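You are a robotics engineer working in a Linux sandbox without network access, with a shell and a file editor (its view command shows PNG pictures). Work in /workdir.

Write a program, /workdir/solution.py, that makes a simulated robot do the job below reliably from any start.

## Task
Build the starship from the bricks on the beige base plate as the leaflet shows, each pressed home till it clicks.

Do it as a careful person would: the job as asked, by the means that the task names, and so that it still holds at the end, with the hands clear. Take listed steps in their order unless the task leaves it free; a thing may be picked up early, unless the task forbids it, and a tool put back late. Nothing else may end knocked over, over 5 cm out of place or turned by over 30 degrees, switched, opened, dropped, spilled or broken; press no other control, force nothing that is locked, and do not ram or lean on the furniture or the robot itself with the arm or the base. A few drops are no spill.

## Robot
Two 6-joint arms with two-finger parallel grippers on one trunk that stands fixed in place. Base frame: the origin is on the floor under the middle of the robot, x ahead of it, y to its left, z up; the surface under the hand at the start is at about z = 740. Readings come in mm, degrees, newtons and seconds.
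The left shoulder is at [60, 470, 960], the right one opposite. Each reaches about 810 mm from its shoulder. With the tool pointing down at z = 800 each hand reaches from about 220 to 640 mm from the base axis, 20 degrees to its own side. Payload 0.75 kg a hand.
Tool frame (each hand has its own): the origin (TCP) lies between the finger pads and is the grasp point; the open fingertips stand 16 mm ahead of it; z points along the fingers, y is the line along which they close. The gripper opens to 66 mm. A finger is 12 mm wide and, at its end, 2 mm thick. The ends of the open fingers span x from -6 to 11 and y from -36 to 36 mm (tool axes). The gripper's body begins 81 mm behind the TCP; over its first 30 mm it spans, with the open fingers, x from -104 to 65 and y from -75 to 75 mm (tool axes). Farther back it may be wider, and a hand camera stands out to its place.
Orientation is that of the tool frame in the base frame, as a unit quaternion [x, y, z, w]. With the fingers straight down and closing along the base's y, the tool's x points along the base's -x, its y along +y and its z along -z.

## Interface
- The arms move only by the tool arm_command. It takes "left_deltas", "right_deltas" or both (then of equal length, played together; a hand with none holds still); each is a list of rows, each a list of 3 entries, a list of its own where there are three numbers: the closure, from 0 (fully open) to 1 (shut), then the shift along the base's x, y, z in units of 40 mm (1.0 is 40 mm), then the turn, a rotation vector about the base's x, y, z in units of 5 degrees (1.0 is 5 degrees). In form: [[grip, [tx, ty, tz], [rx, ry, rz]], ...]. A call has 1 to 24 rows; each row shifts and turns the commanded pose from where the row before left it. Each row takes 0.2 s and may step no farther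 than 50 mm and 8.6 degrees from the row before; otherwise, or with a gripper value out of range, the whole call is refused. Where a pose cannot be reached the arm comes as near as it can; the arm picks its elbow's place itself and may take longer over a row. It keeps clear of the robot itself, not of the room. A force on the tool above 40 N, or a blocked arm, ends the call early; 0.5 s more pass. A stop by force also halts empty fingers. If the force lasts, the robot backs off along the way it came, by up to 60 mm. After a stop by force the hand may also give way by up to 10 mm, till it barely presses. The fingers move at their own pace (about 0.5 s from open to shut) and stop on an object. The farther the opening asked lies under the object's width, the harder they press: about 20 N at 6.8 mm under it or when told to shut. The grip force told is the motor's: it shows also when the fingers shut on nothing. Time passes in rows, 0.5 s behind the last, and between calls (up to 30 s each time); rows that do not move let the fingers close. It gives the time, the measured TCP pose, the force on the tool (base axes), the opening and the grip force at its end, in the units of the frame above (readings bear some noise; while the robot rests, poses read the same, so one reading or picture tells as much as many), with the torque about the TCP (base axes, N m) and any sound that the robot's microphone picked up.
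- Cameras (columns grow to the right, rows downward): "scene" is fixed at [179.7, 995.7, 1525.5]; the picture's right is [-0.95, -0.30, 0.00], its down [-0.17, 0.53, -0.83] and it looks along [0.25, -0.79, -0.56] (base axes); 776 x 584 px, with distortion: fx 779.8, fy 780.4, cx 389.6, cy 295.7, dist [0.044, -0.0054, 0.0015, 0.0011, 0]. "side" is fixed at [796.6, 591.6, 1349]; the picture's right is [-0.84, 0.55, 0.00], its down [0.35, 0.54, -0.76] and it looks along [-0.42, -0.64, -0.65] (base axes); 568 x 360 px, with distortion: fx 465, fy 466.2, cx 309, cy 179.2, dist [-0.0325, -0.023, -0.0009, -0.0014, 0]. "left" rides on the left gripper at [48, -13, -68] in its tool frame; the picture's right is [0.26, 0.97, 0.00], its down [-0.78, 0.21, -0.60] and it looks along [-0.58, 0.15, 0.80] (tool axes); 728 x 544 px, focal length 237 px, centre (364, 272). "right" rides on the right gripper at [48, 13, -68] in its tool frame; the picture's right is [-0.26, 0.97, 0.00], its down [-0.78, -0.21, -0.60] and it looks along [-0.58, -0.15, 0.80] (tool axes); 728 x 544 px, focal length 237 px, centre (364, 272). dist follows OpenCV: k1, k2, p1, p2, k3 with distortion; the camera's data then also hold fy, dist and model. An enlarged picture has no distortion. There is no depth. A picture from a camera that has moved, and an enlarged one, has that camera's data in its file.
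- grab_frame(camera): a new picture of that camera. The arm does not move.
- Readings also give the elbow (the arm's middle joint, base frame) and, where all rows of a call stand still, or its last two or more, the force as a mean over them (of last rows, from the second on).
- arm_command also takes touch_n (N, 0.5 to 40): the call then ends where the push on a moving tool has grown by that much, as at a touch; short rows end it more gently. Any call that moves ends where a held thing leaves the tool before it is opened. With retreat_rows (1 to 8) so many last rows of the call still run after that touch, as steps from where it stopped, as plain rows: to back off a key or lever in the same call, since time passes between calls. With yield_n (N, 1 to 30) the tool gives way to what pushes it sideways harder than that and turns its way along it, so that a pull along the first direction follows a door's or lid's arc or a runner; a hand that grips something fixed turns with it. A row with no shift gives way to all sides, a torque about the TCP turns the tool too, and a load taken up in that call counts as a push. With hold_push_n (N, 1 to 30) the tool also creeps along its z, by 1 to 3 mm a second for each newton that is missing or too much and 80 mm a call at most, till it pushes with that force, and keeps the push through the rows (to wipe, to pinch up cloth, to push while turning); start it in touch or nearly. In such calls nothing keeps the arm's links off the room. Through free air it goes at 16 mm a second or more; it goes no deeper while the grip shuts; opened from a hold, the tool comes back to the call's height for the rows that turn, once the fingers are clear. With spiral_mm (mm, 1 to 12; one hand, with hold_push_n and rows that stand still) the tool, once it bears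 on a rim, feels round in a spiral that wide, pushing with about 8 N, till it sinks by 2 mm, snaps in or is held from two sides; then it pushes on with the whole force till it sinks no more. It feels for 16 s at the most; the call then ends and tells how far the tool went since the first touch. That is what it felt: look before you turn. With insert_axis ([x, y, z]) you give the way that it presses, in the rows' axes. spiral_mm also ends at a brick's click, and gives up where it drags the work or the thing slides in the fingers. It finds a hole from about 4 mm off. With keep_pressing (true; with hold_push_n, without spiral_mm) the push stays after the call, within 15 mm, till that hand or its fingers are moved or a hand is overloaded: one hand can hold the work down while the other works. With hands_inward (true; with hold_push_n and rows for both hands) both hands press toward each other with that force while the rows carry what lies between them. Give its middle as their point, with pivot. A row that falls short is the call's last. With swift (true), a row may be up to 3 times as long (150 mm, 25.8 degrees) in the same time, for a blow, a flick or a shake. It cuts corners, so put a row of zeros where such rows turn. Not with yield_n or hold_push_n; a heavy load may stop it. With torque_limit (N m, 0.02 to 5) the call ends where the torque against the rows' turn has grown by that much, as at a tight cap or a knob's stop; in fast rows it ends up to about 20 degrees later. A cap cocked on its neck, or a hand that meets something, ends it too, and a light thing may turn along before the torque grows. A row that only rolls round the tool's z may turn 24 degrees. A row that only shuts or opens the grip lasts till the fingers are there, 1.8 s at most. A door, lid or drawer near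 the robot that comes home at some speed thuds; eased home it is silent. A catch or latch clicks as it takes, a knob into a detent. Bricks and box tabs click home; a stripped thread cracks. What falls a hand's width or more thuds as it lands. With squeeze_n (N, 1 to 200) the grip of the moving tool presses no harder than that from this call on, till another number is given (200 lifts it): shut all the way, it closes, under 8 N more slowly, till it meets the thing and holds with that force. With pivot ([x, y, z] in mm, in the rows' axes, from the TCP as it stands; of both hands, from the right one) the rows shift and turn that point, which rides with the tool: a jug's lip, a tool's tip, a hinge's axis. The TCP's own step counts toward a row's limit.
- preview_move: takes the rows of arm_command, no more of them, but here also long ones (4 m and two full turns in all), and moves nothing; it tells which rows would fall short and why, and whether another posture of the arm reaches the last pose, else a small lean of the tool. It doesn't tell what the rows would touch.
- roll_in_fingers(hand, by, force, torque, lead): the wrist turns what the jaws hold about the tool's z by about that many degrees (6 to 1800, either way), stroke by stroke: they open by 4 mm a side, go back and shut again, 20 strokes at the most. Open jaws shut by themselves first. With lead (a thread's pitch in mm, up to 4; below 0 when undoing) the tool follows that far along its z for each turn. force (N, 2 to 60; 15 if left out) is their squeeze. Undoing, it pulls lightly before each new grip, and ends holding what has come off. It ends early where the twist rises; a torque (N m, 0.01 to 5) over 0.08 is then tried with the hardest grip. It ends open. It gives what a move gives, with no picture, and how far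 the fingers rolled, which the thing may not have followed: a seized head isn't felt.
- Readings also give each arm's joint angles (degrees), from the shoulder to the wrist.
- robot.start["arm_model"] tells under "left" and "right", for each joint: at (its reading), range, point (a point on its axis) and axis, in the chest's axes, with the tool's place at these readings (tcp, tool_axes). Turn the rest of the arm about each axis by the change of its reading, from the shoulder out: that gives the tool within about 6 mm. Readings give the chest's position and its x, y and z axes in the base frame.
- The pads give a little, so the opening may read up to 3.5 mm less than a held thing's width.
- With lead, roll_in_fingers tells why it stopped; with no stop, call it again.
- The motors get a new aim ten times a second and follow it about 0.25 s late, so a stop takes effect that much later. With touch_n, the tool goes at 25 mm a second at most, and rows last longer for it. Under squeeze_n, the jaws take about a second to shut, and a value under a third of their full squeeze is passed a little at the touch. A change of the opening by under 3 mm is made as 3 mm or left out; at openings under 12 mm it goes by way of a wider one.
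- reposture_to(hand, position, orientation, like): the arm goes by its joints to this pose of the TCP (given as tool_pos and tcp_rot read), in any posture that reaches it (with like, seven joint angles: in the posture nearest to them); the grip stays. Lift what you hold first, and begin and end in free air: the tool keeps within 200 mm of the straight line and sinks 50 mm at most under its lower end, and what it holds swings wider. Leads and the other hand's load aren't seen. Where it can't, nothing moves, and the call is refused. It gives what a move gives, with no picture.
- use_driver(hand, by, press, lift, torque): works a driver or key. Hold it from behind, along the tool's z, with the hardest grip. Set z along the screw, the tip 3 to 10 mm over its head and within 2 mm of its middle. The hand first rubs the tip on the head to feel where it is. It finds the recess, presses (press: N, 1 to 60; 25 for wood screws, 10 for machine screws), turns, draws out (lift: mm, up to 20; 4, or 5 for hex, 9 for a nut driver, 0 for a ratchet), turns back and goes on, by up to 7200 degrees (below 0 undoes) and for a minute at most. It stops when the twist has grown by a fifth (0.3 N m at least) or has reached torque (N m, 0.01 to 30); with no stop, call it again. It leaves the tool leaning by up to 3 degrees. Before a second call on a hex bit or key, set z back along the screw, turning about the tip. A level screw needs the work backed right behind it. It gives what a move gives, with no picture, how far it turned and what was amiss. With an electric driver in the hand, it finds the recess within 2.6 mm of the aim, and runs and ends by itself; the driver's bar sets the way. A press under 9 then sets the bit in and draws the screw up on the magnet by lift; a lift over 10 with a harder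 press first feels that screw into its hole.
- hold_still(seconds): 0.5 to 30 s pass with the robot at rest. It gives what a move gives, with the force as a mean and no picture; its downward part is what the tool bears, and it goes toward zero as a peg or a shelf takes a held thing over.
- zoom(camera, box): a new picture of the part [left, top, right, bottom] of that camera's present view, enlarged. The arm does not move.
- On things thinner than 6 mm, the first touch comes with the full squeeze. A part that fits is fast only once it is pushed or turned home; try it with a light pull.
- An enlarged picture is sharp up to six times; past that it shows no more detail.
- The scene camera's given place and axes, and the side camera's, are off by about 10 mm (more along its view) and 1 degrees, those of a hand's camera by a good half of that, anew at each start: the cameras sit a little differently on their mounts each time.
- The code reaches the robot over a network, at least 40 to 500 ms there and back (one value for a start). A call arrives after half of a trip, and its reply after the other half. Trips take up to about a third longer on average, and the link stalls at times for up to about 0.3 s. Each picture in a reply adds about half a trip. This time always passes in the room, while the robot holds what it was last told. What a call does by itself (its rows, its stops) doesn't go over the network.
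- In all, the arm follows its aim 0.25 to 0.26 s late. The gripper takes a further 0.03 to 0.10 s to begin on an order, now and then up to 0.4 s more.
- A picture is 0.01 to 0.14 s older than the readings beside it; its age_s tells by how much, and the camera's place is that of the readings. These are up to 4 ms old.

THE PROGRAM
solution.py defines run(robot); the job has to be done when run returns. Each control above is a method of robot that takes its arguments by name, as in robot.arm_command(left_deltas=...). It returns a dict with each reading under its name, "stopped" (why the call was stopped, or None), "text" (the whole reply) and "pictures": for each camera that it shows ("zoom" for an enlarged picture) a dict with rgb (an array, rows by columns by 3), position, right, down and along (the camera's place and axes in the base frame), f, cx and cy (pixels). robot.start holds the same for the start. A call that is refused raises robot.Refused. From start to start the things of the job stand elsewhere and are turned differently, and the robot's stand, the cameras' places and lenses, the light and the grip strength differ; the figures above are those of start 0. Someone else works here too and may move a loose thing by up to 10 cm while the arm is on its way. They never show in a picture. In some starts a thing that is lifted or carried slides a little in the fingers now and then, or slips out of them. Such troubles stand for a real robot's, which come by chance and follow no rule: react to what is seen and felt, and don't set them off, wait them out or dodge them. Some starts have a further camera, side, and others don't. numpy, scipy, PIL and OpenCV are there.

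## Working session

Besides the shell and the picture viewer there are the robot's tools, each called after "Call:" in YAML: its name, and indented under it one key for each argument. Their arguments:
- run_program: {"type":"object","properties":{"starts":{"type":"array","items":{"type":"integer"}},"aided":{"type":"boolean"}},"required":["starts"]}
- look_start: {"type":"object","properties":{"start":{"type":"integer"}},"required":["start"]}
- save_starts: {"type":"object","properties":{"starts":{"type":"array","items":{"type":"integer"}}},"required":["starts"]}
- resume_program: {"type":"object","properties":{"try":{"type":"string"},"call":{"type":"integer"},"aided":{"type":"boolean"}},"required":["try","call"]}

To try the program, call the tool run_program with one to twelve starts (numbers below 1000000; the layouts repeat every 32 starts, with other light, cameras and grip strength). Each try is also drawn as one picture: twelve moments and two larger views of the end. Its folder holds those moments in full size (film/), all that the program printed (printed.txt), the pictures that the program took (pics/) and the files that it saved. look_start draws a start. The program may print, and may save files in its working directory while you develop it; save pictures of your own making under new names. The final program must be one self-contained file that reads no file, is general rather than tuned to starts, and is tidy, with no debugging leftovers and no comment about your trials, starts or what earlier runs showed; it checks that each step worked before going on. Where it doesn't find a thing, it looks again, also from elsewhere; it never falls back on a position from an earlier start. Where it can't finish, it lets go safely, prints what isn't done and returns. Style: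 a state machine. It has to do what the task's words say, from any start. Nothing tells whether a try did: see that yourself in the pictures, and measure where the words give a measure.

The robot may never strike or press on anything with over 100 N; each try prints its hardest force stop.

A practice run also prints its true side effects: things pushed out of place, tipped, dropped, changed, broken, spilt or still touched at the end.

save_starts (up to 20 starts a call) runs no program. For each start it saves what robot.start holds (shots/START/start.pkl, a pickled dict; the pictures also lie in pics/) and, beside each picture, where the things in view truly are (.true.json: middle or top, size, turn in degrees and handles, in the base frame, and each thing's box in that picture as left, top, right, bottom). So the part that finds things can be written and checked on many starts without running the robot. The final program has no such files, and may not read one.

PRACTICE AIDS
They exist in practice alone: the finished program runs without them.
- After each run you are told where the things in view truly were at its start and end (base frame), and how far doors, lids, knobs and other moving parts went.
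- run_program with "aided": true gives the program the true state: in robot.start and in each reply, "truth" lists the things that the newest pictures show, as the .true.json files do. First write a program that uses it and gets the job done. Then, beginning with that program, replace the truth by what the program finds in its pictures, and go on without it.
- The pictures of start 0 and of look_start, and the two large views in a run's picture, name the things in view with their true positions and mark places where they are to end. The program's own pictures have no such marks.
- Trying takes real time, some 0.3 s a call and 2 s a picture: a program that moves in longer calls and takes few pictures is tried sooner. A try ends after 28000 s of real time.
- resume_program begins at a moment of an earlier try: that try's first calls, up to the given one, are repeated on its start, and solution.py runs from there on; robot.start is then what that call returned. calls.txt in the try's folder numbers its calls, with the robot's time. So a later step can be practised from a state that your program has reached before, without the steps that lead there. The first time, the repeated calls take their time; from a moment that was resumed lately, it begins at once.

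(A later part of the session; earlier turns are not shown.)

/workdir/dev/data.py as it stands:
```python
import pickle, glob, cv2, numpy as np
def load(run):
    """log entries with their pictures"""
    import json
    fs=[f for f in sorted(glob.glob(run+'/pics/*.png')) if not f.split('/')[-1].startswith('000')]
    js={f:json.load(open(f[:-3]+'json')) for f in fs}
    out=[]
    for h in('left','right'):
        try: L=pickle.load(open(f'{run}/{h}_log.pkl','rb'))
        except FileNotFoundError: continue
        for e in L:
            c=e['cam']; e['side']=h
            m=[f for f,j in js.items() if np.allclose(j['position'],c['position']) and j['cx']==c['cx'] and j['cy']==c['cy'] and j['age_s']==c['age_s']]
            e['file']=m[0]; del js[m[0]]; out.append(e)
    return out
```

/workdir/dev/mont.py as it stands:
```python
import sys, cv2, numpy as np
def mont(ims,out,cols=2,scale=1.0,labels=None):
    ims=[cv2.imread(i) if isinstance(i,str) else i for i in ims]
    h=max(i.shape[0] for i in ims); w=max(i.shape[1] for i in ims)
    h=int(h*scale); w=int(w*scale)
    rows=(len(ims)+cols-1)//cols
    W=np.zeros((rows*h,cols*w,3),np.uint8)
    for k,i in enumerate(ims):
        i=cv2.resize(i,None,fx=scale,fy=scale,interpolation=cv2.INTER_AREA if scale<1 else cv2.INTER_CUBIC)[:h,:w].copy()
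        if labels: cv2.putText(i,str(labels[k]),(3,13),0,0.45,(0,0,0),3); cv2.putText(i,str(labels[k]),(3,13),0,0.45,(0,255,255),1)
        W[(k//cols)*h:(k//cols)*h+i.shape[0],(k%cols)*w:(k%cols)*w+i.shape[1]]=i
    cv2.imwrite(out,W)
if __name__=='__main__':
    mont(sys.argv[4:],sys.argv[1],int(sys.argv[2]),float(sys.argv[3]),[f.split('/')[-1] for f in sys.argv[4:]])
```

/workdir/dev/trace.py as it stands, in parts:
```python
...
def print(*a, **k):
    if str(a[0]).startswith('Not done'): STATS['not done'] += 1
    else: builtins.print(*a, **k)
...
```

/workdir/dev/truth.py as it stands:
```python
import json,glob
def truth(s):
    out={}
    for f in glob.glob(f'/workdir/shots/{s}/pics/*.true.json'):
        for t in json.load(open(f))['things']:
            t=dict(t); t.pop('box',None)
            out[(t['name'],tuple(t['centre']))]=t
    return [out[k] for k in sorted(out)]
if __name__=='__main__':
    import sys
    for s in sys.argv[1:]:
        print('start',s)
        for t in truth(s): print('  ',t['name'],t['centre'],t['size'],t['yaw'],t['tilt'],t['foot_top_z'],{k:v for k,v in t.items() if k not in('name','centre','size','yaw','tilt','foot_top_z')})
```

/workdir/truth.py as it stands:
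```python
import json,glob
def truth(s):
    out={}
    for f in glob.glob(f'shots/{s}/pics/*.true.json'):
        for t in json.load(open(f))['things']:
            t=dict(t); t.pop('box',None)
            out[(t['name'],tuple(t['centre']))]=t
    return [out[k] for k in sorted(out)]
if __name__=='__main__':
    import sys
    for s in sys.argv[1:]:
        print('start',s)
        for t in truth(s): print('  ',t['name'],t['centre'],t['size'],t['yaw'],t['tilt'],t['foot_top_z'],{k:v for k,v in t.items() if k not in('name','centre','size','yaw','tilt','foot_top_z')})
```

```bash
cd /workdir; sed -n 1,330p src/h_build.py
```

```text
# ---------------------------------------------------------------------------
# The state machine
# ---------------------------------------------------------------------------

TIME_LIMIT = 6000.0
CELLS = [np.array([x, y, BOARD_Z]) for y, xs in ((-450, (320, 480, 640)), (-150, (640, 480, 320)),
                                                 (150, (320, 480, 640)), (450, (640, 480, 320))) for x in xs]
FARTHEST = 780.0            # from a shoulder, that a brick can be taken
BOTTOM = -Z * HEIGHT / 2
ENGAGED = 1.0               # how high a brick stands on its studs once they have entered it
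DIPPED = 1.4                # how low its pivot is once the corner has dipped between them


def around(point, half_x, half_y):
    return point + box_corners((-half_x, -half_y, 0), (half_x, half_y, 0))


def backed_off(tool, distance):
    """The tool raised square to the line along which its fingers close."""
    return shifted(tool, distance * unit(Z - tool[:3, 1] * tool[2, 1]))


class Seat:
    """How a brick stands to its place on the plate, in the frame of that place."""

    def __init__(self, place, brick, eye):
        self.pose = inverse(place) @ brick
        self.height = self.offset(BOTTOM)[2]
        angles = turn_of(self.pose[:3, :3])
        self.yaw, self.tilt = angles[2], np.linalg.norm(angles[:2])
        self.sight = apply(self.pose, BOTTOM) - apply(inverse(place), eye)

    def offset(self, point):
        return apply(self.pose, point) - point

    def misfit(self, height):
        """Its sideways offset if it stands that high; a picture tells depth less well than the rest."""
        return np.linalg.norm((self.offset(BOTTOM) - self.sight * (self.height - height) / self.sight[2])[:2])


class Builder:
    """Each state is a method that returns the next state:

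    calibrate_cameras > calibrate_arms > survey > identify > lay_out > choose > inspect > grasp > weigh, then either
    set_down > choose, or approach > land > hook > level > press > release > verify (> tamp > verify) > accept > choose.
    A brick that isn't where it should be leads to lost, or search, > survey; the last part or try leads to finish.
    """

    def __init__(self, robot):
        self.sounds, self.tries = Counter(), Counter()      # both since the last part was done
        self.arms = [Arm(robot, side, self.sounds) for side in ("left", "right")]
        self.arm, self.scene = self.arms[0], Scene()
        self.planner = Planner(self.scene, self.arms)
        self.cells, self.suspects, self.spots = CELLS, [], []       # where to look: roughly, at any rate, if need be
        self.home = self.last_place = self.plan = self.correction = None
        self.held = self.cell = self.corner = self.seat = self.touched_at = None
        self.on_studs = False       # the held brick may have taken hold of studs
        self.unsure = False         # a brick has popped loose, and a later click may be its own

    def run(self):
        state = self.calibrate_cameras
        while state is not None:
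            try:
                state = state()
            except Dropped:
                state = self.dropped
            if state is not None and self.arm.reply["time"] > TIME_LIMIT:
                state = self.finish

    def again(self, name, limit):
        """Counts a try; tells whether it is within the limit."""
        self.tries[name] += 1
        return self.tries[name] <= limit

    @property
    def clicked(self):
        return self.sounds["click"] > self.sounds["pop"]

    # ---- Moving and looking ----

    def travel(self, target):
        load = [apply(self.held, self.plan.brick.shape.extremes)] if self.arm.loaded else []
        return any(self.arm.travel(target, self.scene.ceiling, load, clearance) for clearance in (20.0, 60.0))

    def park(self):
        target = pose(tool_rotation(0), (300, 400 * self.arm.sign, 980))
        if self.arm.tool[2, 3] < 900:
            self.travel(target)
        self.arm.swing(target)

    def use(self, arm):
        if arm is not self.arm:
            self.park()
            self.arm = arm

    def nearest_arm(self, point):
        return min(self.arms, key=lambda arm: np.linalg.norm(point - arm.chain.shoulder) - 15 * (arm is self.arm))

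    def face(self, point, distance, tilt=12, swing=0.0):
        """Takes the hand camera to where it sees a point from this distance, clear of the fingers."""
        arm, tools = self.arm, []
        for angle in range(tilt, 56, 3):
            rotation = tool_rotation(arm.chain.bearing(point) + swing, angle)
            tools.append(pose(rotation, point - rotation @ (distance * turn(-Y * 12) @ Z + arm.mount[:3, 3])))
        if not arm.loaded:
            arm.set_opening(FULL_OPENING)
        self.travel(tools[(arm.chain.strain(np.array(tools)).clip(max=HOPELESS) + 0.3 * np.arange(len(tools))).argmin()])

    def look(self, points):
        """A picture around the points, without the brick in the hand."""
        picture = self.arm.look(points)
        if self.arm.loaded:
            picture = picture.without([apply(self.arm.tool @ self.held, self.plan.brick.shape.extremes)], 0.5)
        return picture

    def find_plate(self):
        """Looks for the plate near its last place, then farther off. Returns the picture that shows it, or None."""
        scene = self.scene
        for distance, reach, swing in ((210, 25, 0), (330, 110, 0), (330, 110, -35), (330, 110, 35)):
            self.face(scene.plate[:3, 3], distance, swing=swing)
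            picture = self.look(around(scene.plate[:3, 3], 70 + reach, 70 + reach))
            fit = search_plate(picture, scene.parts(), levelled(scene.plate), reach)
            if fit.share > 0.5 and fit.outline > 0.5:
                if np.linalg.norm(difference(fit.pose, scene.plate)[:2]) > 30:
                    self.home = levelled(fit.pose)
                scene.plate = fit.pose
                return picture
        return None

    def track(self, picture, guess):
        """Follows the plate in a picture from close by."""
        parts = self.scene.parts()
        fit = count_studs(picture, parts, track_plate(picture, parts, guess), guess)
        if fit.share < 0.55 or fit.outline < 0.55:
            fit = max(fit, search_plate(picture, parts, guess, 20), key=lambda f: f.score)
        if fit.share > 0.42:
            self.scene.plate = fit.pose
        return fit.share > 0.42

    def measure_hold(self, guesses=(), blockers=()):
        """Finds from a close-up how the brick sits in the fingers; without guesses, whether it has slid in them."""
        arm, brick = self.arm, self.plan.brick
        picture = arm.look(apply(arm.tool @ self.held, 1.5 * brick.shape.corners)).unmasked()
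        blockers, starts = [*arm.fingers(0.8), *blockers], guesses or [self.held]
        before = rate_pose(picture, [(brick.shape, np.eye(4))], arm.tool @ self.held, blockers)
        steps = [np.zeros(6)] + [sign * step for step in np.diag([2.5, 0, 2.5, 0, 8, 0])[[0, 2, 4]] for sign in (1, -1)]
        fit = Fit(before.pose)
        for step, start in itertools.product(steps, starts):
            fit = max(fit, fit_brick(picture, brick, arm.tool @ nudged(start, step), blockers), key=lambda f: f.score)
            if not guesses and fit.share > brick.share - 0.08:
                break
        if fit.share > 0.4 and (guesses or fit.share > before.share + 0.04):
            self.held, brick.share = inverse(arm.tool) @ fit.pose, fit.share
        return fit.share > 0.4

    def watch(self, wide=False):
        """Measures the held brick against its place on the plate."""
        arm, scene, guess = self.arm, self.scene, self.scene.plate
        if self.touched_at is not None:
            guess = shifted(guess, (apply(arm.tool @ self.held, BOTTOM) - self.touched_at) * (0.5, 0.5, 0))
        near = pose(turn(Z * heading_of(-arm.tool[:3, 0])), apply(guess @ self.cell, BOTTOM))
        region = apply(guess, PLATE_CORNERS) if wide else apply(near, box_corners((-55, -48, 0), (25, 48, 0)))
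        picture = self.look(region)
        seen = self.track(picture, guess) & self.measure_hold(blockers=scene.blockers())
        self.seat = Seat(scene.plate @ self.cell, arm.tool @ self.held, picture.eye)
        self.touched_at = apply(arm.tool @ self.held, BOTTOM) if self.seat.height < 8 else None
        return seen

    def over_cell(self, height, outward, lean=1.0):
        """The tool's pose with the brick leaning on its low corner, which is so far above and outside its place."""
        leaned = leaning(self.plan.brick.shape, self.corner, lean)
        return self.scene.plate @ self.cell @ shifted(leaned, np.r_[outward * self.corner, height]) @ inverse(self.held)

    def pry(self):
        """Rolls the held brick off the studs, toward the plate's middle; bearing down keeps the plate flat."""
        arm, brick = self.arm, self.arm.tool @ self.held
        if self.on_studs:
            self.on_studs = False
            side = np.copysign(1, (self.scene.plate[:3, 3] - brick[:3, 3]) @ brick[:3, 1])
            edge = apply(self.held, BOTTOM + Y * side * self.plan.brick.shape.high[1])
            arm.push(8, edge, pause=0)
            arm.turn_about(edge, np.outer((4, 8, 13, 18, 18, 18), -side * brick[:3, 0]))
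            arm.push(0, edge)

    def plate_rose(self, height):
        """Whether the plate has come along with a brick that was lifted so high."""
        scene = self.scene
        picture = self.look(apply(scene.plate, PLATE_CORNERS))
        stayed, rose = (track_plate(picture, scene.parts(), shifted(scene.plate, Z * lift)) for lift in (0, height))
        return rose.share > max(stayed.share, 0.42)

    def seen_in_place(self, picture):
        scene, brick = self.scene, self.plan.brick
        brick.pose = scene.plate @ self.cell
        fit = fit_brick(picture, brick, brick.pose, scene.blockers())
        self.seat = Seat(brick.pose, fit.pose, picture.eye)
        return fit.share > 0.4 and self.seat.misfit(0.5) < 1.5 and abs(self.seat.yaw) < 6 and self.seat.tilt < 8

    def let_go(self, opening):
        arm = self.arm
        arm.loaded = self.on_studs = False
        arm.move_fingers(min(opening, FULL_OPENING), squeeze_n=200)
        arm.glide(backed_off(arm.tool, 40), stride=10, learn=False)

    def note_brick(self, picture, spot, reach, known=None, leaning=()):
        """Puts the brick that a picture shows near a spot on record, in place of the known one. Returns it or None."""
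        scene = self.scene
        brick = scene.identify(picture, spot, reach, known, leaning if known is None else [known.shape])
        if known in scene.bricks:
            scene.bricks.remove(known)
        if brick is None:
            self.last_place = spot
            return None
        if known is not None:
            brick.moves, brick.failed = known.moves, known.failed
        seen, brick.pose = brick.pose, scene.rested(brick, picture.eye)
        self.correction = seen[:3, 3] - brick.pose[:3, 3]
        scene.bricks.append(brick)
        return brick

    def note_released(self):
        """Looks where the brick lies that the hand has just let go."""
        brick = self.plan.brick
        brick.moves += 1
        place = brick.pose[:3, 3]
        found = self.note_brick(self.arm.look(around(place, 50, 50)), place, 20, brick)
        return self.choose if found else self.lost

    def glance(self, spots):
        """Notes the bricks that are in plain view at these spots, looking at several from one place."""
        scene = self.scene
        while spots := [spot for spot in spots if not scene.explains(spot)]:
            first = min(spots, key=lambda spot: np.linalg.norm(spot - self.arm.tool[:3, 3])
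                        + 1000 * (self.nearest_arm(spot) is not self.arm))
            group = [spot for spot in spots if np.linalg.norm(spot - first) < 150]
            spots = [spot for spot in spots if np.linalg.norm(spot - first) >= 150]
            self.use(self.nearest_arm(first))
            self.face((np.min(group, axis=0) + np.max(group, axis=0)) / 2, 240)
            for spot in itertools.filterfalse(scene.explains, group):
                picture = self.arm.look(around(spot, 50, 50))
                brick = self.note_brick(picture, spot, 20)
                if brick and not picture.shows(apply(brick.pose, brick.shape.outline + 7 * unit(brick.shape.outline))).all():
                    scene.bricks.remove(brick)

    def strays(self):
        """The spots where something loose lies on the plate."""
        self.use(self.nearest_arm(self.scene.plate[:3, 3]))
        picture = self.find_plate()
        return [] if picture is None else self.scene.strays(picture)

    # ---- States: getting to know the robot and the table ----

    def calibrate_cameras(self):
        for self.arm in self.arms:
            self.park()
        for self.arm in self.arms:
            for heading in (0, 40, -40):
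                self.arm.swing(pose(tool_rotation(heading, 0.4 * abs(heading)), (300, 400 * self.arm.sign, 980)))
                if self.arm.calibrate_camera():
                    break
        return self.calibrate_arms

    def calibrate_arms(self):
        """Both arms look at the plate from several sides; their joint readings are corrected to agree."""
        if not self.again("calibrate", 4):
            return self.finish
        scene, views, misfits = self.scene, [], []
        scene.plate, turned = None, 20 * (self.tries["calibrate"] - 1)
        for arm in sorted(self.arms, key=lambda arm: arm is not self.arm):
            self.use(arm)
            arm.set_opening(FULL_OPENING)
            self.travel(pose(tool_rotation((turned - 30) * arm.sign, 10), (430 - 2 * turned, 100 * arm.sign, 1030)))
            spotted = spot_plate(arm.zoom([0, 0, *arm.lens.size]))
            if spotted is not None and scene.plate is not None:
                spotted = max(spotted @ yawed((0, 90, 180, 270)), key=lambda p: p[:3, 0] @ scene.plate[:3, 0])
            scene.plate = scene.plate if spotted is None else spotted
            if scene.plate is None:
                return self.calibrate_arms
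            for distance, tilt, swing in ((290, 0, 0), (210, 10, -40), (210, 10, 40), (240, 30, 0), (180, -10, 0)):
                reach = 20 if sum(view[0] is arm for view in views) > 1 else 40
                self.face(scene.plate[:3, 3], distance, tilt, swing)
                picture = arm.look(apply(scene.plate, PLATE_CORNERS * (0.9 + reach / 100)))
                fit = search_plate(picture, scene.parts(), scene.plate, reach)
                if fit.share > 0.5:
                    views.append((arm, arm.joints, inverse(picture.camera) @ fit.pose))
                    scene.plate, misfits = calibrate_joints(self.arms, views, scene.plate)
        if min(sum(view[0] is arm for view in views) for arm in self.arms) < 3 or np.median(misfits) > 3.5:
            return self.calibrate_arms
        return self.survey

    def survey(self):
        """Charts the table, or a part of it, and marks the spots where something small lies."""
        scene, chart, searches = self.scene, Chart(), self.tries["search"]
        for cell in sorted(self.cells, key=lambda cell: cell[1] * self.arm.sign < 0):
            self.use(self.nearest_arm(cell))
            self.face(cell, 330, 0, -(0.5, 0.0, 1.0)[searches % 3] * self.arm.chain.bearing(cell))
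            chart.add(self.arm.look(around(cell, 125, 160)), cell)
        if scene.board is None and not scene.take_over(chart):
            return self.search
        ignored = scene.clutter | scene.taken(4) | chart.filled(apply(scene.plate, PLATE.corners), 8)
        spots = [scene.on_ground(spot) for spot in chart.spots(ignored, 0.05 if searches < 2 else 0.02)[:45]]
        self.spots = [spot for spot in spots if np.linalg.norm(spot - self.nearest_arm(spot).chain.shoulder) < FARTHEST]
        return self.identify

    def identify(self):
        """Finds out what lies at the spots. Those that stay unclear get a close look while a brick is missing."""
        scene, searches = self.scene, self.tries["search"]
        if self.home is None and not searches:
            self.glance(self.spots)
        on_ship = [scene.on_top(apply(scene.plate, part.cell[:3, 3])) for part in scene.built[::-1] if searches]
        for index, spot in enumerate(self.suspects + self.spots + on_ship):
            if (index < len(self.suspects) or scene.missing()) and not scene.explains(spot):
                self.use(self.nearest_arm(spot))
                self.face(spot, 170, swing=(0, -30, 30)[searches % 3])
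                self.note_brick(self.arm.look(around(spot, 50, 50)), spot, 20, leaning=scene.missing())
        if self.home is not None:
            return self.choose
        return self.search if not searches and any(map(scene.surplus, LEAFLET)) else self.lay_out

    def lay_out(self):
        """Chooses which way the ship points on the plate, and where the plate is kept while it is built."""
        self.scene.plate, self.home = self.planner.lay_out()
        return self.choose

    def lost(self):
        """Looks for a brick around the place where it was last."""
        scene, place = self.scene, self.last_place
        if not self.again("lost", 8):
```

```bash
cd /workdir; sed -n 331,620p src/h_build.py
```

```text
            return self.search
        self.cells, self.suspects = [np.r_[place[:2], BOARD_Z]], []
        if np.linalg.norm((place - scene.plate[:3, 3])[:2]) < 150:
            self.suspects = self.strays()
        self.suspects.append(scene.on_top(place))
        return self.survey

    def search(self):
        """Looks everywhere for what is missing; what is doubtful, and every other time all, is identified afresh."""
        if not self.again("search", 5):
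            return self.finish
        scene = self.scene
        doubtful = [brick for brick in scene.bricks if self.tries["search"] % 2 == 0 or scene.surplus(brick) > 0]
        scene.bricks = [brick for brick in scene.bricks if brick not in doubtful]
        self.cells = CELLS
        self.suspects = self.strays() + sorted((brick.pose[:3, 3] for brick in doubtful), key=lambda place: place[1])
        return self.survey

    # ---- States: taking a brick ----

    def choose(self):
        """Picks the easiest part of the step that is due, unless another brick has to be moved first."""
        scene = self.scene
        left = [part for part in LEAFLET if part not in scene.built]
        if not left or not self.again("choose", 25):
            return self.finish
        options = [(brick, part) for part in left for brick in scene.bricks
                   if part.step == left[0].step and same_kind(brick, part)]
        strays = [brick for brick in scene.bricks if scene.on_plate(brick)]
        if strays:
            options = [option for option in options if strays == [option[0]]] or [(brick, None) for brick in strays]
        plans = [plan for plan in itertools.starmap(self.planner.picking, options) if plan.cost < np.inf]
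        if not plans or scene.surplus(plans[0].brick) > 0 and self.tries["search"] < 1:
            return self.search
        self.plan = min(plans, key=lambda plan: plan.cost + 0.3 * (plan.arm is not self.arm) + 30 * max(0.75 - plan.brick.share, 0))
        if self.plan.cramped and self.again("clear", 3):
            plans = [self.planner.picking(brick, None) for brick in scene.neighbours(self.plan.brick)]
            self.plan = min([plan for plan in plans if plan.cost < np.inf and not plan.cramped],
                            key=lambda plan: plan.cost, default=self.plan)
        self.tries["inspect"] = 0
        return self.inspect

    def inspect(self):
        """Makes sure of the brick from just above it, and plans the grip anew."""
        plan, place = self.plan, self.plan.brick.pose[:3, 3]
        self.use(plan.arm)
        self.arm.set_opening(min(max(plan.opening, 44.0), FULL_OPENING))
        self.travel(backed_off(plan.brick.pose @ plan.askew, 32))
        brick = self.note_brick(self.arm.look(around(place, 42, 42)), place, 16, plan.brick)
        if brick is None:
            return self.lost
        if not same_kind(brick, plan.brick) or self.scene.on_plate(brick) != self.scene.on_plate(plan.brick):
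            return self.choose
        self.plan = self.planner.picking(brick, plan.part, self.arm)
        if self.plan.cost == np.inf or self.plan.cramped > plan.cramped:
            return self.choose
        change = difference(brick.pose @ self.plan.askew, plan.brick.pose @ plan.askew)
        if self.plan.arm is self.arm and np.linalg.norm(change[3:]) < 20:
            return self.grasp
        return self.inspect if self.again("inspect", 3) else self.choose

    def grasp(self):
        plan, arm, brick = self.plan, self.arm, self.plan.brick
        seen = shifted(brick.pose, self.correction)
        arm.glide(backed_off(seen @ plan.askew, 28), pause=0)
        arm.move_fingers(min(plan.opening, FULL_OPENING))
        for height in (13.0, 1.0):
            arm.glide(backed_off(seen @ plan.askew, height), stride=5)
            fit = fit_brick(arm.look(apply(seen, 1.6 * brick.shape.corners)).unmasked(), brick, seen, arm.fingers())
            if fit.share < 0.4:
                return self.missed
            seen = pose(seen[:3, :3], fit.pose[:3, 3])
        arm.settle(seen @ plan.askew, TIPS, np.array([2.0, 2.0, 0.9, 3, 3, 5]), rounds=5)
        arm.move_fingers(0.0)
        if arm.opening < 7:
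            return self.missed
        self.held, self.correction = inverse(plan.held), inverse(arm.tool) @ seen
        self.scene.bricks.remove(brick)
        arm.loaded, self.on_studs = True, self.scene.on_plate(brick) and brick.pose[2, 2] > 0.99
        return self.weigh

    def missed(self):
        plan = self.plan
        plan.brick.failed.append(plan.brick.pose @ plan.askew)
        self.let_go(plan.opening)
        return self.note_released()

    def weigh(self):
        """Lifts the brick, sees how it sits in the fingers, and decides whether it can be pressed on like that."""
        plan, arm, brick = self.plan, self.arm, self.plan.brick
        taken_at, from_studs = arm.tool, self.on_studs
        self.pry()
        arm.glide_through([shifted(arm.tool, Z * 6), shifted(taken_at, Z * 28)], stride=7)
        if from_studs and self.plate_rose(28) or not self.measure_hold([self.held, self.correction]):
            arm.glide(taken_at, stride=7)
            return self.missed
        if plan.part is None:
            return self.set_down
        cost, self.cell = (column[0] for column in self.planner.placing(arm, inverse(self.held)[None], plan.part))
        if cost > SET_DOWN and cost > self.planner.setting_down(arm, brick, self.held, plan.part)[0]:
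            return self.set_down
        self.tries["approach"] = self.tries["land"] = self.tries["tamp"] = 0
        return self.approach

    def set_down(self):
        """Puts the brick on a free spot, turned so that it is easier to take from there."""
        arm, brick = self.arm, self.plan.brick
        self.pry()
        target = self.planner.setting_down(arm, brick, self.held, self.plan.part)[1]
        self.travel(shifted(target, Z * 14))
        arm.glide(shifted(target, -Z), stride=4, learn=False)
        brick.pose = arm.tool @ self.held
        self.let_go(arm.opening + 12)
        brick.pose = self.scene.fallen(brick)
        return self.note_released()

    def dropped(self):
        """The brick has left the fingers: it is looked for below them."""
        self.last_place = apply(self.arm.tool, self.held[:3, 3])
        self.let_go(RELEASE_OPENING)
        return self.lost

    # ---- States: pressing it on ----

    def approach(self):
        """Brings the brick over its place and finds the plate beneath it."""
        self.pry()
        self.touched_at = None
        self.corner = self.planner.low_corners(self.arm, self.held, self.plan.part, self.cell)[0]
        if self.again("approach", 4):
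            self.travel(self.over_cell(26, 2.0))
            if self.watch(wide=True):
                return self.land
            if self.find_plate() is not None:
                return self.approach
        return self.regrip

    def regrip(self):
        """The brick doesn't go on with this grip, so another will be preferred."""
        self.planner.failed.append(self.scene.plate @ self.cell @ inverse(self.held))
        return self.set_down

    def land(self):
        """Comes down leaning, so that the low corner dips between the studs a little outside its place."""
        arm, self.touched_at, self.tries["hook"] = self.arm, None, 0
        if not self.again("land", 5):
            return self.regrip
        self.pry()
        corners = self.planner.low_corners(arm, self.held, self.plan.part, self.cell)
        self.corner = corners[(self.tries["land"] - 1) // 2 % len(corners)]
        clear = 1.1 + 1.6 * np.abs(self.scene.away_from_neighbour(self.plan.part) @ self.cell[:3, :2])
        if self.tries["land"] > 1:
            arm.glide_through([shifted(arm.tool, Z * 6), self.over_cell(20, clear)], stride=6)
            if not self.watch():
                return self.approach
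        arm.glide(self.over_cell(8, clear), stride=4)
        arm.glide_through([self.over_cell(4, clear), self.over_cell(-1.2, np.minimum(clear, 1.4))], stride=2.7, learn=False)
        return self.hook if self.watch() else self.approach

    def hook(self):
        """Draws the low corner in against its stud; if it hasn't dipped, it is first moved over the gap."""
        pivot = pivot_of(self.plan.brick.shape, self.corner)
        offset = self.seat.offset(pivot)
        outward, dipped = offset[:2] * self.corner, offset[2] < DIPPED
        if dipped and np.abs(outward + 0.05).max() < 0.45 + 0.13 * self.tries["hook"]:
            return self.level
        if offset[2] > 4.5 or np.abs(outward).max() > 4.5 or not self.again("hook", 5):
            return self.land
        goal = np.minimum(outward, 0) - 0.9 if dipped and outward.min() > -0.6 else 0.9
        self.arm.slide(apply(self.held, pivot), (self.scene.plate @ self.cell)[:3, :2] @ ((goal - outward) * self.corner))
        return self.hook if self.watch() else self.approach

    def level(self):
        """Rights the brick about its low corner under a light load, and twists it if the studs don't enter."""
        arm, shape, self.on_studs = self.arm, self.plan.brick.shape, True
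        arm.glide_through([self.over_cell(-3.0, -0.5, lean) for lean in np.linspace(1, 0, 7)], learn=False)
        for twists_left in (2, 1, 0):
            if not self.watch():
                return self.approach
            if self.seat.misfit(ENGAGED) < 0.45 and abs(self.seat.yaw) < 1.3 and self.seat.height < 1.5:
                return self.press
            if self.clicked and self.seat.misfit(0.5) < 1.5:
                return self.release
            if self.seat.misfit(STUD_HEIGHT) > 1.1 or self.seat.height > 3:
                break
            if twists_left:
                arm.wiggle(apply(self.held, BOTTOM), Z * (6 - 0.7 * shape.length), -Z * self.seat.yaw)
        return self.press if self.seat.misfit(ENGAGED) < 0.45 and self.seat.height < 2 else self.land

    def press(self):
        """Bears down on the brick till it clicks, is well on its studs, or slides in the fingers."""
        arm, held, point = self.arm, self.held, apply(self.held, BOTTOM)
        for force in (15, 21):
            if self.clicked or not arm.push(force, point) or self.clicked or not self.watch():
                break
            if self.seat.height > 1.3 and (force > 15 or self.seat.misfit(STUD_HEIGHT) > 0.6):
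                arm.push(2, point)
                return self.land
            if np.linalg.norm(difference(self.held, held)[:3]) > 1.0 or self.seat.height < 0.8 < self.plan.brick.shape.length - 2:
                break
        arm.push(2, point)
        return self.release

    def release(self):
        """Lets go; if the plate has wandered, it is first slid back by the brick, in a grip too light to pry."""
        arm, scene, brick = self.arm, self.scene, self.plan.brick
        drift = difference(self.home, scene.plate) * (1, 1, 0, 0, 0, 1)
        if max(np.linalg.norm(drift[:2]) / 12, abs(drift[5]) / 7) > (1 if self.cell[2, 3] < HEIGHT else 2):
            on_hand = inverse(arm.tool) @ scene.plate
            arm.move_fingers(0.0, squeeze_n=6)
            arm.glide(nudged(scene.plate, drift + (0, 0, 1.5, 0, 0, 0)) @ inverse(on_hand), stride=3, learn=False)
            scene.plate = arm.tool @ on_hand
        brick.pose = arm.tool @ self.held
        self.let_go(RELEASE_OPENING + 2 * (brick.shape.form == "round"))
        return self.verify

    def verify(self):
        """A part is done when it has clicked and is seen in its place."""
        scene, brick = self.scene, self.plan.brick
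        picture = self.arm.look(apply(scene.plate, PLATE_CORNERS))
        if not (self.track(picture.without([apply(brick.pose, brick.shape.extremes)], 1.0), scene.plate)
                and self.seen_in_place(picture)):
            picture = self.find_plate()
            if picture is None:
                return self.finish
            if not self.seen_in_place(picture):
                return self.note_released()
        return self.accept if self.clicked and (self.tries["tamp"] or not self.unsure) else self.tamp

    def tamp(self):
        """Presses on the brick with the fingertips, rocking them; after a pop, also on the parts around it."""
        arm, scene = self.arm, self.scene
        ways = self.planner.tampings(arm, self.plan.part, self.cell, scene.built if self.sounds["pop"] else [])
        if not self.again("tamp", len(ways)):
            return self.accept if self.sounds["click"] else self.note_released()
        tool, point, forces = ways[self.tries["tamp"] - 1]
        step = arm.miss(scene.plate @ tool, point)
        if np.linalg.norm(step[:3]) > 60 or np.linalg.norm(step[3:]) > 25:
            self.travel(shifted(scene.plate @ tool, Z * 34))
            self.track(arm.look(apply(scene.plate, PLATE_CORNERS)), scene.plate)
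        target, clicks = scene.plate @ tool, self.sounds["click"]
        arm.move_fingers(TAMP_OPENING)
        arm.glide_through([shifted(target, Z * 20), shifted(target, Z * 7)], stride=8)
        arm.settle(shifted(target, Z * 5), point, np.array([1.2, 1.2, 2.5, 3, 3, 5]), rounds=4)
        arm.glide(shifted(target, -Z * 2.5), stride=3, learn=False)
        for force in forces:
            if not arm.push(force, point) or self.sounds["click"] > clicks:
                break
            if not arm.wiggle(point, 5 * np.cross(target[:3, 1], Z)) or self.sounds["click"] > clicks:
                break
        arm.push(0, point, pause=0)
        arm.glide(shifted(target, Z * 20), stride=12, learn=False, pause=0)
        arm.set_opening(44.0)
        self.travel(backed_off(scene.plate @ self.cell @ inverse(self.held), 40))
        return self.verify

    def accept(self):
        self.scene.built.append(self.plan.part)
        self.unsure |= not self.clicked
        for record in (self.sounds, self.tries, self.planner.failed):
            record.clear()
        return self.choose

    def finish(self):
        """Puts down what is held, takes the hands away and tells what is not done."""
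        if self.arm.loaded:
            self.set_down()
        self.park()
        for part in LEAFLET:
            if part not in self.scene.built:
                print(f"Not done: {part}.")


def run(robot):
    Builder(robot).run()
```

```bash
cd /workdir; cat src/f_chart.py
```

```text
# ---------------------------------------------------------------------------
# The table seen from above
# ---------------------------------------------------------------------------

RIM_WIDTH = 6.0


class Chart:
    """A map of the table, put together from pictures; columns run along x and rows along y."""
    LOW, HIGH, SCALE = np.array([190, -680]), np.array([790, 680]), 1.5

    def __init__(self):
        size = np.int32((self.HIGH - self.LOW) * self.SCALE)[::-1]
        self.rgb = np.zeros((*size, 3), np.float32)
        self.inside, self.edges, self.corners = np.zeros((3, *size), np.float32)

    @classmethod
    def pixel(cls, points):
        return (np.asarray(points)[..., :2] - cls.LOW) * cls.SCALE

    @classmethod
    def place(cls, pixels):
        return np.asarray(pixels) / cls.SCALE + cls.LOW

    def filled(self, points, margin=0.0):
        """The mask of the outline around some points."""
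        mask, outline = np.zeros(self.inside.shape, np.uint8), cv2.convexHull(np.int32(self.pixel(points)))
        cv2.polylines(cv2.fillConvexPoly(mask, outline, 1), [outline], True, 1, int(2 * margin * self.SCALE) + 1)
        return mask > 0

    def add(self, picture, middle):
        """Takes in the colours around a place, how much edge there is, and how much of it turns corners."""
        low, high = (np.clip((middle[:2] + k * np.array([150, 230])) // 2 * 2, self.LOW, self.HIGH) for k in (-1, 1))
        flat = from_above(picture, low, high, BOARD_Z, self.SCALE)
        column, row = np.int32(self.pixel(low))
        part = np.s_[row:row + flat.size[1], column:column + flat.size[0]]
        inside = cv2.distanceTransform(np.pad(flat.free, 1), cv2.DIST_L2, 3)[1:-1, 1:-1]
        gx, gy = flat.slopes()
        xx, xy, yy = (gx * gx).sum(2), (gx * gy).sum(2), (gy * gy).sum(2)
        weight = (inside > 3) * belief(np.sqrt(np.maximum(xx + yy - 6, 0)) / 1.5) / np.maximum(xx + yy, 1e-6)
        xx, xy, yy = (cv2.GaussianBlur(np.float32(v * weight), (0, 0), 5 * self.SCALE) for v in (xx, xy, yy))
        better = inside > self.inside[part]
        self.rgb[part][better], self.edges[part][better] = flat.rgb[better], (xx + yy)[better]
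        self.inside[part] = np.maximum(self.inside[part], inside)
        self.corners[part] = np.maximum(self.corners[part], (xx + yy) / 2 - np.hypot((xx - yy) / 2, xy))

    def board(self):
        """The pose and half sizes of the green board; None if it isn't there."""
        green = np.uint8(is_green(cv2.GaussianBlur(self.rgb, (0, 0), 1.0)))
        outlines = cv2.findContours(cv2.morphologyEx(green, cv2.MORPH_OPEN, disc(9)), cv2.RETR_EXTERNAL,
                                    cv2.CHAIN_APPROX_NONE)[0]
        if not outlines:
            return None
        outline = np.float32(self.place(max(outlines, key=cv2.contourArea)[:, 0]))
        middle, sides, angle = cv2.minAreaRect(outline)

        def misfits(values):
            local = (outline - values[:2]) @ turn(Z * values[2])[:2, :2]
            return (np.abs(local) - values[3:]).max(1)

        values = least_squares(misfits, [*middle, angle, *np.divide(sides, 2) - 1], loss="cauchy").x
        quarters = round(values[2] / 90)
        return (pose(turn(Z * (values[2] - 90 * quarters)), (*values[:2], BOARD_Z)),
                np.roll(values[3:], quarters) + RIM_WIDTH + 0.5)

    def clutter(self, board_corners):
        """The mask of all that is large and neither the board nor bare table."""
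        board, seen = self.filled(board_corners, 6), self.inside > 0
        smooth = cv2.GaussianBlur(self.rgb, (0, 0), 2.0)
        brightness = smooth.sum(2) + 1
        hue = smooth / brightness[..., None]
        around = self.filled(board_corners, 45) & ~board & seen
        bare = ((np.abs(hue - np.median(hue[around], axis=0)).max(2) < 0.045) & (self.edges < 0.15)
                & (brightness > 0.45 * np.median(brightness[around])))
        other = np.uint8(~bare & ~board)[::3, ::3]
        for operation, size in ((cv2.MORPH_CLOSE, 5), (cv2.MORPH_OPEN, 27), (cv2.MORPH_CLOSE, 27), (cv2.MORPH_DILATE, 9)):
            other = cv2.morphologyEx(other, operation, disc(size))
        _, labels, stats, _ = cv2.connectedComponentsWithStats(other)
        large = other & (stats[:, cv2.CC_STAT_AREA] > 2500)[labels]
        return (cv2.resize(large, board.shape[::-1], interpolation=cv2.INTER_NEAREST) > 0) & ~board

    def spots(self, ignored, least):
        """The places where something small seems to lie, the clearest first."""
        response = cv2.GaussianBlur(np.minimum(self.corners, 0.25) * ~ignored, (0, 0), 6.5 * self.SCALE)
        rows, columns = np.nonzero((response == cv2.dilate(response, disc(15 * self.SCALE))) & (response > least))
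        order = np.argsort(-response[rows, columns])
        return [self.place((columns[k], rows[k])) for k in order]


class Relief:
    """The heights of what stands around a place, to tell where there is room for the hand."""
    RADIUS = 170
    MARGINS, PENALTIES = (0.0, 1.4, 3.4), (30.0, 5.0, 1.5)

    def __init__(self, ground, middle, solids):
        half = int(self.RADIUS * Chart.SCALE)
        column, row = np.int32(Chart.pixel(middle))
        self.corner = np.array([column - half, row - half])
        shift = np.float32([[1, 0, -self.corner[0]], [0, 1, -self.corner[1]]])
        self.heights = cv2.warpAffine(ground, shift, (2 * half, 2 * half), flags=cv2.INTER_NEAREST,
                                      borderMode=cv2.BORDER_REPLICATE)
        for shape, where in solids:
            self.raise_by(shape, where)
        self.widened = [cv2.dilate(self.heights, disc(2 * margin * Chart.SCALE + 1)) for margin in self.MARGINS]

    def raise_by(self, shape, where):
        pixels = Chart.pixel(apply(where, shape.extremes)) - self.corner
        low, high = (np.int32(v).clip(0, len(self.heights)) for v in (pixels.min(0), pixels.max(0) + 2))
        if (high <= low).any():
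            return
        grid = Chart.place(np.dstack(np.meshgrid(*map(np.arange, low, high))) + self.corner)
        normals = shape.outer[:, :3] @ where[:3, :3].T
        beside = grid @ normals[:, :2].T + shape.outer[:, 3] - normals @ where[:3, 3]
        upward = normals[:, 2] > 0.05
        top = (-beside[..., upward] / normals[upward, 2]).min(2)
        within = (beside + top[..., None] * normals[:, 2]).max(2) < 0.2
        part = self.heights[low[1]:high[1], low[0]:high[0]]
        part[within] = np.maximum(part, top)[within]

    def gaps(self, points, heights):
        pixels = np.int32(Chart.pixel(points) - self.corner + 0.5).clip(0, len(heights) - 1)
        return points[..., 2] - heights[pixels[..., 1], pixels[..., 0]]

    def costs(self, tools, openings):
        """For each pose of the tool, how badly the hand fits in; below 20 it touches nothing."""
        local = HAND + np.reshape(openings, (-1, 1, 1)) / 2 * HAND_OPENS[:, None] * Y
        points = local @ tools[:, :3, :3].transpose(0, 2, 1) + tools[:, None, :3, 3]
        needed = np.where(HAND[:, 2] > -30, 0.9, 8.0)
        return sum(penalty * (needed - self.gaps(points, heights)).max(1).clip(0, 1.5)
                   for penalty, heights in zip(self.PENALTIES, self.widened))

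    def drop(self, points):
        """How far a body with these points would sink till it rests."""
        return self.gaps(points, cv2.erode(self.heights, disc(7))).min()


# ---------------------------------------------------------------------------
# The starship, and what is known of the table
# ---------------------------------------------------------------------------


@dataclass(eq=False)
class Part:
    step: int
    colour: str
    shape: Solid
    cell: np.ndarray        # its pose on the plate

    def __str__(self):
        return f"the {self.colour} {self.shape.name} of step {self.step}"


def leaflet_part(step, colour, name, column, row, level, across=False):
    """A part by its first column and row of studs. The nose points toward higher columns."""
    shape = SHAPES[name]
    studs = np.array((2, shape.length) if across else (shape.length, 2))
    middle = (np.array([column, row]) + studs / 2 - PLATE_STUDS / 2) * PITCH
    return Part(step, colour, shape, pose(turn(Z * 90 * across), (*middle, (level - 0.5) * HEIGHT)))


LEAFLET = [leaflet_part(*entry) for entry in (
    (2, "dark grey", "2x4", 2, 6, 1), (2, "dark grey", "2x4", 6, 6, 1),
    (3, "white", "2x3 slope", 10, 6, 1),
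    (4, "white", "2x4", 2, 1, 1), (4, "white", "2x4", 2, 11, 1),
    (5, "red", "2x2 slope", 6, 1, 1), (5, "red", "2x2 slope", 6, 11, 1),
    (6, "grey", "2x6", 4, 1, 2, True), (6, "grey", "2x6", 4, 7, 2, True),
    (7, "white", "2x3", 6, 6, 2), (7, "black", "2x2", 2, 6, 2),
    (8, "white", "2x2 slope", 9, 6, 2),
    (9, "black", "round", 2, 1, 2), (9, "black", "round", 2, 11, 2),
    (10, "red", "2x4", 3, 6, 3),
    (11, "blue", "2x2 slope", 7, 6, 3),
    (12, "red", "2x2 slope", 4, 1, 3), (12, "red", "2x2 slope", 4, 11, 3),
    (13, "white", "2x3 slope", 3, 6, 4),
)]


@dataclass(eq=False)
class Brick:
    """A loose brick."""
    colour: str
    shape: Solid
    pose: np.ndarray
    share: float = 1.0
    moves: int = 0                                  # how often it has been put down
    failed: list = field(default_factory=list)      # tool poses at which a grip on it has failed


def same_kind(a, b):
    return a.shape is b.shape and a.colour == b.colour


def fit_brick(picture, brick, guess, blockers):
    """A known brick's pose near a guess. Dark bricks look a little too small, and so too far away."""
    fit = fit_pose(picture, [(brick.shape, np.eye(4))], guess, [3] * 3 + [4] * 3, [2, 1.2, 0.8, 0.5, 0.4, 0.3], blockers)
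    shrink = {"black": 0.03, "dark grey": 0.022}.get(brick.colour, 0.0) / picture.scale_at(guess[:3, 3])
    fit.pose = shifted(fit.pose, shrink * (picture.eye - fit.pose[:3, 3]))
    return fit


def colour_misfits(picture, shape, where):
    """For each colour of the set, how unlike it the brick at this pose looks (3 is wholly unlike). Its sides may
    lie in shade and the lamp's glare may whiten most of its top, so the darker parts of the top count."""
    body, scale = [apply(where, shape.corners)], picture.scale_at(where[:3, 3])
    inside = picture.covered(body, -0.7 * scale) & (picture.free > 0)
    around = picture.rgb[picture.covered(body, 22 * scale) & ~picture.covered(body, 6 * scale) & (picture.free > 0)]
    rays = picture.ray(np.argwhere(inside)[:, ::-1]) @ where[:3, :3]
    on_top = shape.faces_met(apply(inverse(where), picture.eye), rays) @ where[2, :3] > 0.6
    if min(on_top.sum(), len(around)) < 20:
        return {part.colour: 3.0 for part in LEAFLET}
    inner = picture.rgb[inside].clip(1)
    board, (r, g, b) = is_green(around), inner.T
    paper = 1.85 * np.median(around[board, 1]) if board.mean() > 0.4 else np.percentile(around[~board, 1], 60)
    light = np.percentile(g[on_top], 50 if where[2, 2] < -0.6 else 10) / max(paper, 1)
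    red = np.clip((np.percentile(r / g, 85) - 1.6) * 3, 0, 3) * (np.median(r) > 45)
    blue = np.clip((np.percentile(b / r, 70) - 1.1) * 4, 0, 1)
    ground = 8 * ((is_green(inner) | (b < 0.8 * g) & (r < 1.6 * g)) & (g > 0.45 * paper))[on_top].mean()

    def outside(low, high):
        return ground + red + min(4 * max(low - light, light - high, 0), 1.5)

    return {"red": ground + 3 - red, "white": outside(0.72, 9) + blue, "grey": outside(0.15, 0.85),
            "dark grey": outside(0, 0.6), "black": outside(0, 0.42), "blue": outside(0.35, 9) + 1 - blue}


class Scene:
    """The board, the plate with what is built on it, and the loose bricks."""

    def __init__(self):
        self.plate, self.built, self.bricks = None, [], []
        self.ground = np.full_like(Chart().inside, BOARD_Z)
        self.board = self.board_corners = self.rim = self.clutter = None

    def take_over(self, chart):
        """Takes the board and the large things around it from a chart. Tells whether the board is there."""
        found = chart.board()
        if found is None:
            return False
        board, half = found
        corners = apply(board, box_corners((*-half, 0), (*half, 0))[::2])
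        self.board, self.clutter, self.board_corners = chart.filled(corners), chart.clutter(corners), corners
        self.rim = cv2.morphologyEx(np.uint8(self.board), cv2.MORPH_GRADIENT, disc(3)) > 0
        rows, columns = np.indices(self.board.shape)
        depth = (Chart.place(np.dstack([columns, rows])) - board[:2, 3]) @ board[:2, 0]
        standing = self.clutter & (depth > -half[0])
        rise = 1.45 * cv2.distanceTransform(np.uint8(standing), cv2.DIST_L2, 3) / Chart.SCALE
        rise = np.minimum(rise, np.where(depth > half[0] + 30, 300, 80))
        self.ground = np.float32(np.where(self.board, BOARD_Z, TABLE_Z + rise))
        return True

    def parts(self, *more):
        """The plate and what is built, as solids with their poses on the plate."""
        return [(PLATE, np.eye(4))] + [(part.shape, part.cell) for part in (*self.built, *more)]

    def blockers(self):
        """What is built, as things that block the view."""
        return [(part.shape, self.plate @ part.cell, 0.3) for part in self.built]

    def solids(self, without=None):
        """All bricks, built or loose, with their poses in the base frame."""
        return ([(part.shape, levelled(self.plate) @ part.cell) for part in self.built]
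                + [(brick.shape, brick.pose) for brick in self.bricks if brick is not without])

    def relief(self, middle, without=None):
        return Relief(self.ground, middle, [(PLATE, levelled(self.plate))] + self.solids(without))

    def ceiling(self, points):
        """The height above which a hand passes over everything at these places."""
        tallest = max([apply(where, shape.extremes)[:, 2].max() for shape, where in self.solids()] + [BOARD_Z + 25])
        return np.maximum(sample(self.ground, Chart.pixel(points)), tallest)

    def on_ground(self, place):
        """About where the middle of a brick is that lies at this place."""
        return np.r_[place[:2], np.clip(sample(self.ground, Chart.pixel([place[:2]]))[0], TABLE_Z, BOARD_Z) + 5.5]

    def on_top(self, place):
        """The same for a brick that lies on whatever else is there."""
        relief = self.relief(place)
        return np.r_[place[:2], place[2] - relief.gaps(place, relief.heights) + 5.5]

    def taken(self, margin=0.0):
        """The mask of the chart that the plate and the bricks cover."""
        chart = Chart()
        return np.any([chart.filled(apply(where, shape.corners), margin)
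                       for shape, where in [(PLATE, self.plate)] + self.solids()], axis=0)

    def explains(self, spot):
        """Whether a known brick lies at this spot."""
        return any(brick.shape.contains(apply(inverse(brick.pose), np.r_[spot[:2], brick.pose[2, 3]]), 5.0)
                   for brick in self.bricks)

    def surplus(self, kind):
        """How many more bricks of a kind are on record than are still to be built."""
        needed = sum(same_kind(kind, part) for part in LEAFLET if part not in self.built)
        return sum(same_kind(kind, brick) for brick in self.bricks) - needed

    def missing(self):
        return list(dict.fromkeys(part.shape for part in LEAFLET if self.surplus(part) < 0))

    def on_plate(self, brick):
        return np.abs(apply(inverse(self.plate) @ brick.pose, brick.shape.corners)[:, :2]).max(1).min() < PLATE_HALF - 5

    def neighbours(self, brick):
        return [other for other in self.bricks if other is not brick
                and np.linalg.norm(other.pose[:3, 3] - brick.pose[:3, 3]) < other.shape.high[0] + brick.shape.high[0] + 25]

    def away_from_neighbour(self, part):
        """The direction on the plate away from the built part that a part abuts; zero if there is none."""
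        own = apply(part.cell, part.shape.corners)
        for other in self.built:
            corners = apply(other.cell, other.shape.corners)
            gaps = np.maximum(own.min(0) - corners.max(0), corners.min(0) - own.max(0))
            if gaps[:2].max() < 1 and np.sort(gaps)[1] < -1 and gaps[2] < -1:
                return (gaps > 0) * np.sign(part.cell[:3, 3] - other.cell[:3, 3])
        return np.zeros(3)

    def strays(self, picture):
        """The spots where something lies on the plate that isn't built there."""
        view = picture.overhead(self.plate, 60, 2.0)
        bare = view.covered([apply(self.plate, PLATE.corners)], -4) & (view.free > 0)
        bare &= ~view.covered([apply(self.plate @ where, shape.extremes) for shape, where in self.parts()[1:]], 3)
        smooth = cv2.GaussianBlur(view.rgb, (0, 0), 3.0)
        brightness = smooth.sum(2) + 1
        hue = smooth / brightness[..., None]
        odd = ((np.abs(hue - np.median(hue[bare], axis=0)).max(2) > 0.04) | (brightness < 0.45 * np.median(brightness[bare])))
        middles = cv2.connectedComponentsWithStats(cv2.morphologyEx(np.uint8(odd & bare), cv2.MORPH_OPEN, disc(11)))[3]
        return [view.on_level(middle, self.plate[2, 3] + 6) for middle in middles[1:]]

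    def free_spots(self):
        """Places where a brick can be put down, and how much level room (mm) there is around each."""
        free = np.uint8(~(self.taken() | self.clutter | self.rim))
        room = cv2.distanceTransform(free, cv2.DIST_L2, 3)[::18, ::18] / Chart.SCALE
        rows, columns = np.nonzero(room > 20)
        places = np.c_[Chart.place(18 * np.c_[columns, rows]), self.ground[18 * rows, 18 * columns]]
        return places, room[rows, columns]

    def identify(self, picture, spot, reach, known=None, leaning=()):
        """The brick that the picture shows within reach of a spot, or None. 'known' is the one expected there;
        'leaning' are the shapes that are worth a search in all attitudes."""
        matcher = Matcher(picture, spot, reach, self.solids(known))
        if known is not None:
            matcher.refine(known.shape, known.pose, (3.0, 1.8, 1.2, 0.8, 0.5, 0.4))
        shape, fit = matcher.search(leaning)
        misfits = colour_misfits(matcher.fine, shape, fit.pose)
        kind = max(LEAFLET, key=lambda part: matcher.fits[part.shape].score - 8 * misfits[part.colour])
        fit, colour = matcher.fits[kind.shape], kind.colour
        expected = known is not None and known.shape is kind.shape
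        if not (fit.sure or kind.shape in leaning and fit.share > (0.5 if expected else 0.58) and fit.weakest > 0.35):
            return None
        if misfits[colour] > 2.5 or part_in_view(picture, kind.shape, fit.pose, matcher.others) < 0.4:
            return None
        return Brick(known.colour if expected and colour == "white" else colour, kind.shape, fit.pose, fit.share)

    def rested(self, brick, eye):
        """The brick's pose, laid flat if it nearly is, and moved along the line of sight till it rests."""
        rotation, place = brick.pose[:3, :3], brick.pose[:3, 3]
        down = rotation @ nearest_down(brick.shape, -rotation[2])
        if angle_between(down, -Z) < 10:
            rotation = turn_onto(down, -Z) @ rotation
        drop = self.relief(place).drop(apply(pose(rotation, place), brick.shape.outline))
        sight = place - eye
        return pose(rotation, place - sight * drop / sight[2] * (abs(drop) < 0.03 * np.linalg.norm(sight) + 1))

    def fallen(self, brick):
        """The pose in which a brick that is let go just above a level surface comes to rest."""
        rotation, place = brick.pose[:3, :3], brick.pose[:3, 3]
        rotation = turn_onto(rotation @ nearest_down(brick.shape, roll_out(brick.shape, -rotation[2])), -Z) @ rotation
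        return pose(rotation, place - Z * self.relief(place).drop(apply(pose(rotation, place), brick.shape.outline)))
```

```bash
cd /workdir/dev; cat env.py; cat > body1.py <<'E'
from env import *
import re
out=pickle.load(open('/workdir/runs/031_start33/prev.pkl','rb'))
c=Counter(re.sub(r'-?[\d.]+','#',t)[:330] for s,T,t in out)
for k,v in c.most_common(20): print(v,k)
E
python3 body1.py
```

```text
import glob, pickle, json, time, sys, os
for _f in sorted(glob.glob('/workdir/src/*.py')): exec(compile(open(_f).read(),_f,'exec'))
from data import load
from mont import mont
from truth import truth
np.set_printoptions(precision=2,suppress=True,linewidth=170)
def campose(c):
    return pose(Rotation.from_matrix(np.array([c['right'],c['down'],c['along']]).T).as_matrix(),c['position'])
def pic_of(e):
    c=e['cam']; return Picture(cv2.imread(e['file'])[...,::-1].copy(),c['f'],(c['cx']-0.5,c['cy']-0.5),campose(c))
def reading(e):
    h=e['side']; return pose(Rotation.from_quat(e['last'][h+'_tcp_rot']).as_matrix(),e['last'][h+'_tool_pos'])
def draw(pic,parts,where,im=None,col=(255,0,255),blockers=(),gain=1):
    if im is None: im=np.clip(np.float32(pic.rgb[...,::-1])*gain,0,255).astype(np.uint8).copy()
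    P=visible_edges(pic,parts,where,blockers)[0]
    for u in pic.project(apply(where,P)):
        x,y=np.round(u).astype(int)
        if 0<=x<im.shape[1] and 0<=y<im.shape[0]: im[y,x]=col; im[y,min(x+1,im.shape[1]-1)]=col
    return im
def run_pics(folder):
    metas=pickle.load(open(folder+'/pics.pkl','rb')); files=sorted(glob.glob(folder+'/pics/*_zoom.png'),key=lambda f:int(os.path.basename(f).split('_')[0]))
    for m,f in zip(metas,files): m['file']=f
    return metas
def picture_of(m):
    p=Picture(brightened(cv2.imread(m['file'])[...,::-1]),m['focal'],m['centre'],m['camera'])
    return p.without([apply(m["tool"],finger_corners(m["opening"],k,65.0)) for k in (-1,1)],0.5)
    for side in (-1,1):
        c=p.project(apply(m['tool'],finger_corners(m['opening'],side,45.0))); o=cv2.convexHull(np.int32(c.clip(-9999,9999)))
        cv2.fillConvexPoly(p.free,o,0); cv2.polylines(p.free,[o],True,0,int(p.focal/60)+1)
    return p
def fingers_of(m): return [(Solid(finger_corners(m['opening'],s,45.0),spacing=99),m['tool'],0.5) for s in (-1,1)]
def shape_named(n):
    return next(s for s in SHAPES.values() if s.form+str(s.length)==n)
350 left hand would fall short: row # (row #: the arm would meet the robot's body; short by # mm and # degrees; no clear posture reaches the last pose from here)
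87 every row is in reach
50 right hand would fall short: row # (row #: the arm would meet the robot's body; short by # mm and # degrees; no clear posture reaches the last pose from here)
14 left hand would fall short: row # (row #: the arm would meet the robot's body; short by # mm and # degrees; no clear posture reaches the last pose from here; it does with the tool turned by [#, #, #] degrees about the base axes)
9 left hand would fall short: row # (row #: joint # at its end (# is at the shoulder); short by # mm and # degrees; no clear posture reaches the last pose from here)
3 left hand would fall short: row # (row #: joint #, # at its end (# is at the shoulder); short by # mm and # degrees; no clear posture reaches the last pose from here)
3 left hand would fall short: row # (row #: joint # at its end (# is at the shoulder); short by # mm and # degrees; another posture of the arm reaches the last pose)
1 right hand would fall short: row # (row #: joint # at its end (# is at the shoulder); short by # mm and # degrees; no clear posture reaches the last pose from here)
1 right hand would fall short: row # (row #: the arm would meet the robot's body; short by # mm and # degrees; no clear posture reaches the last pose from here; it does with the tool turned by [#, #, #] degrees about the base axes)
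1 left hand would fall short: row # (row #: joint # at its end (# is at the shoulder); short by # mm and # degrees; no clear posture reaches the last pose from here; it does with the tool turned by [#, #, #] degrees about the base axes)
1 right hand would fall short: row # (row #: the arm can't take that pose from this posture; short by # mm and # degrees; no clear posture reaches the last pose from here)
```

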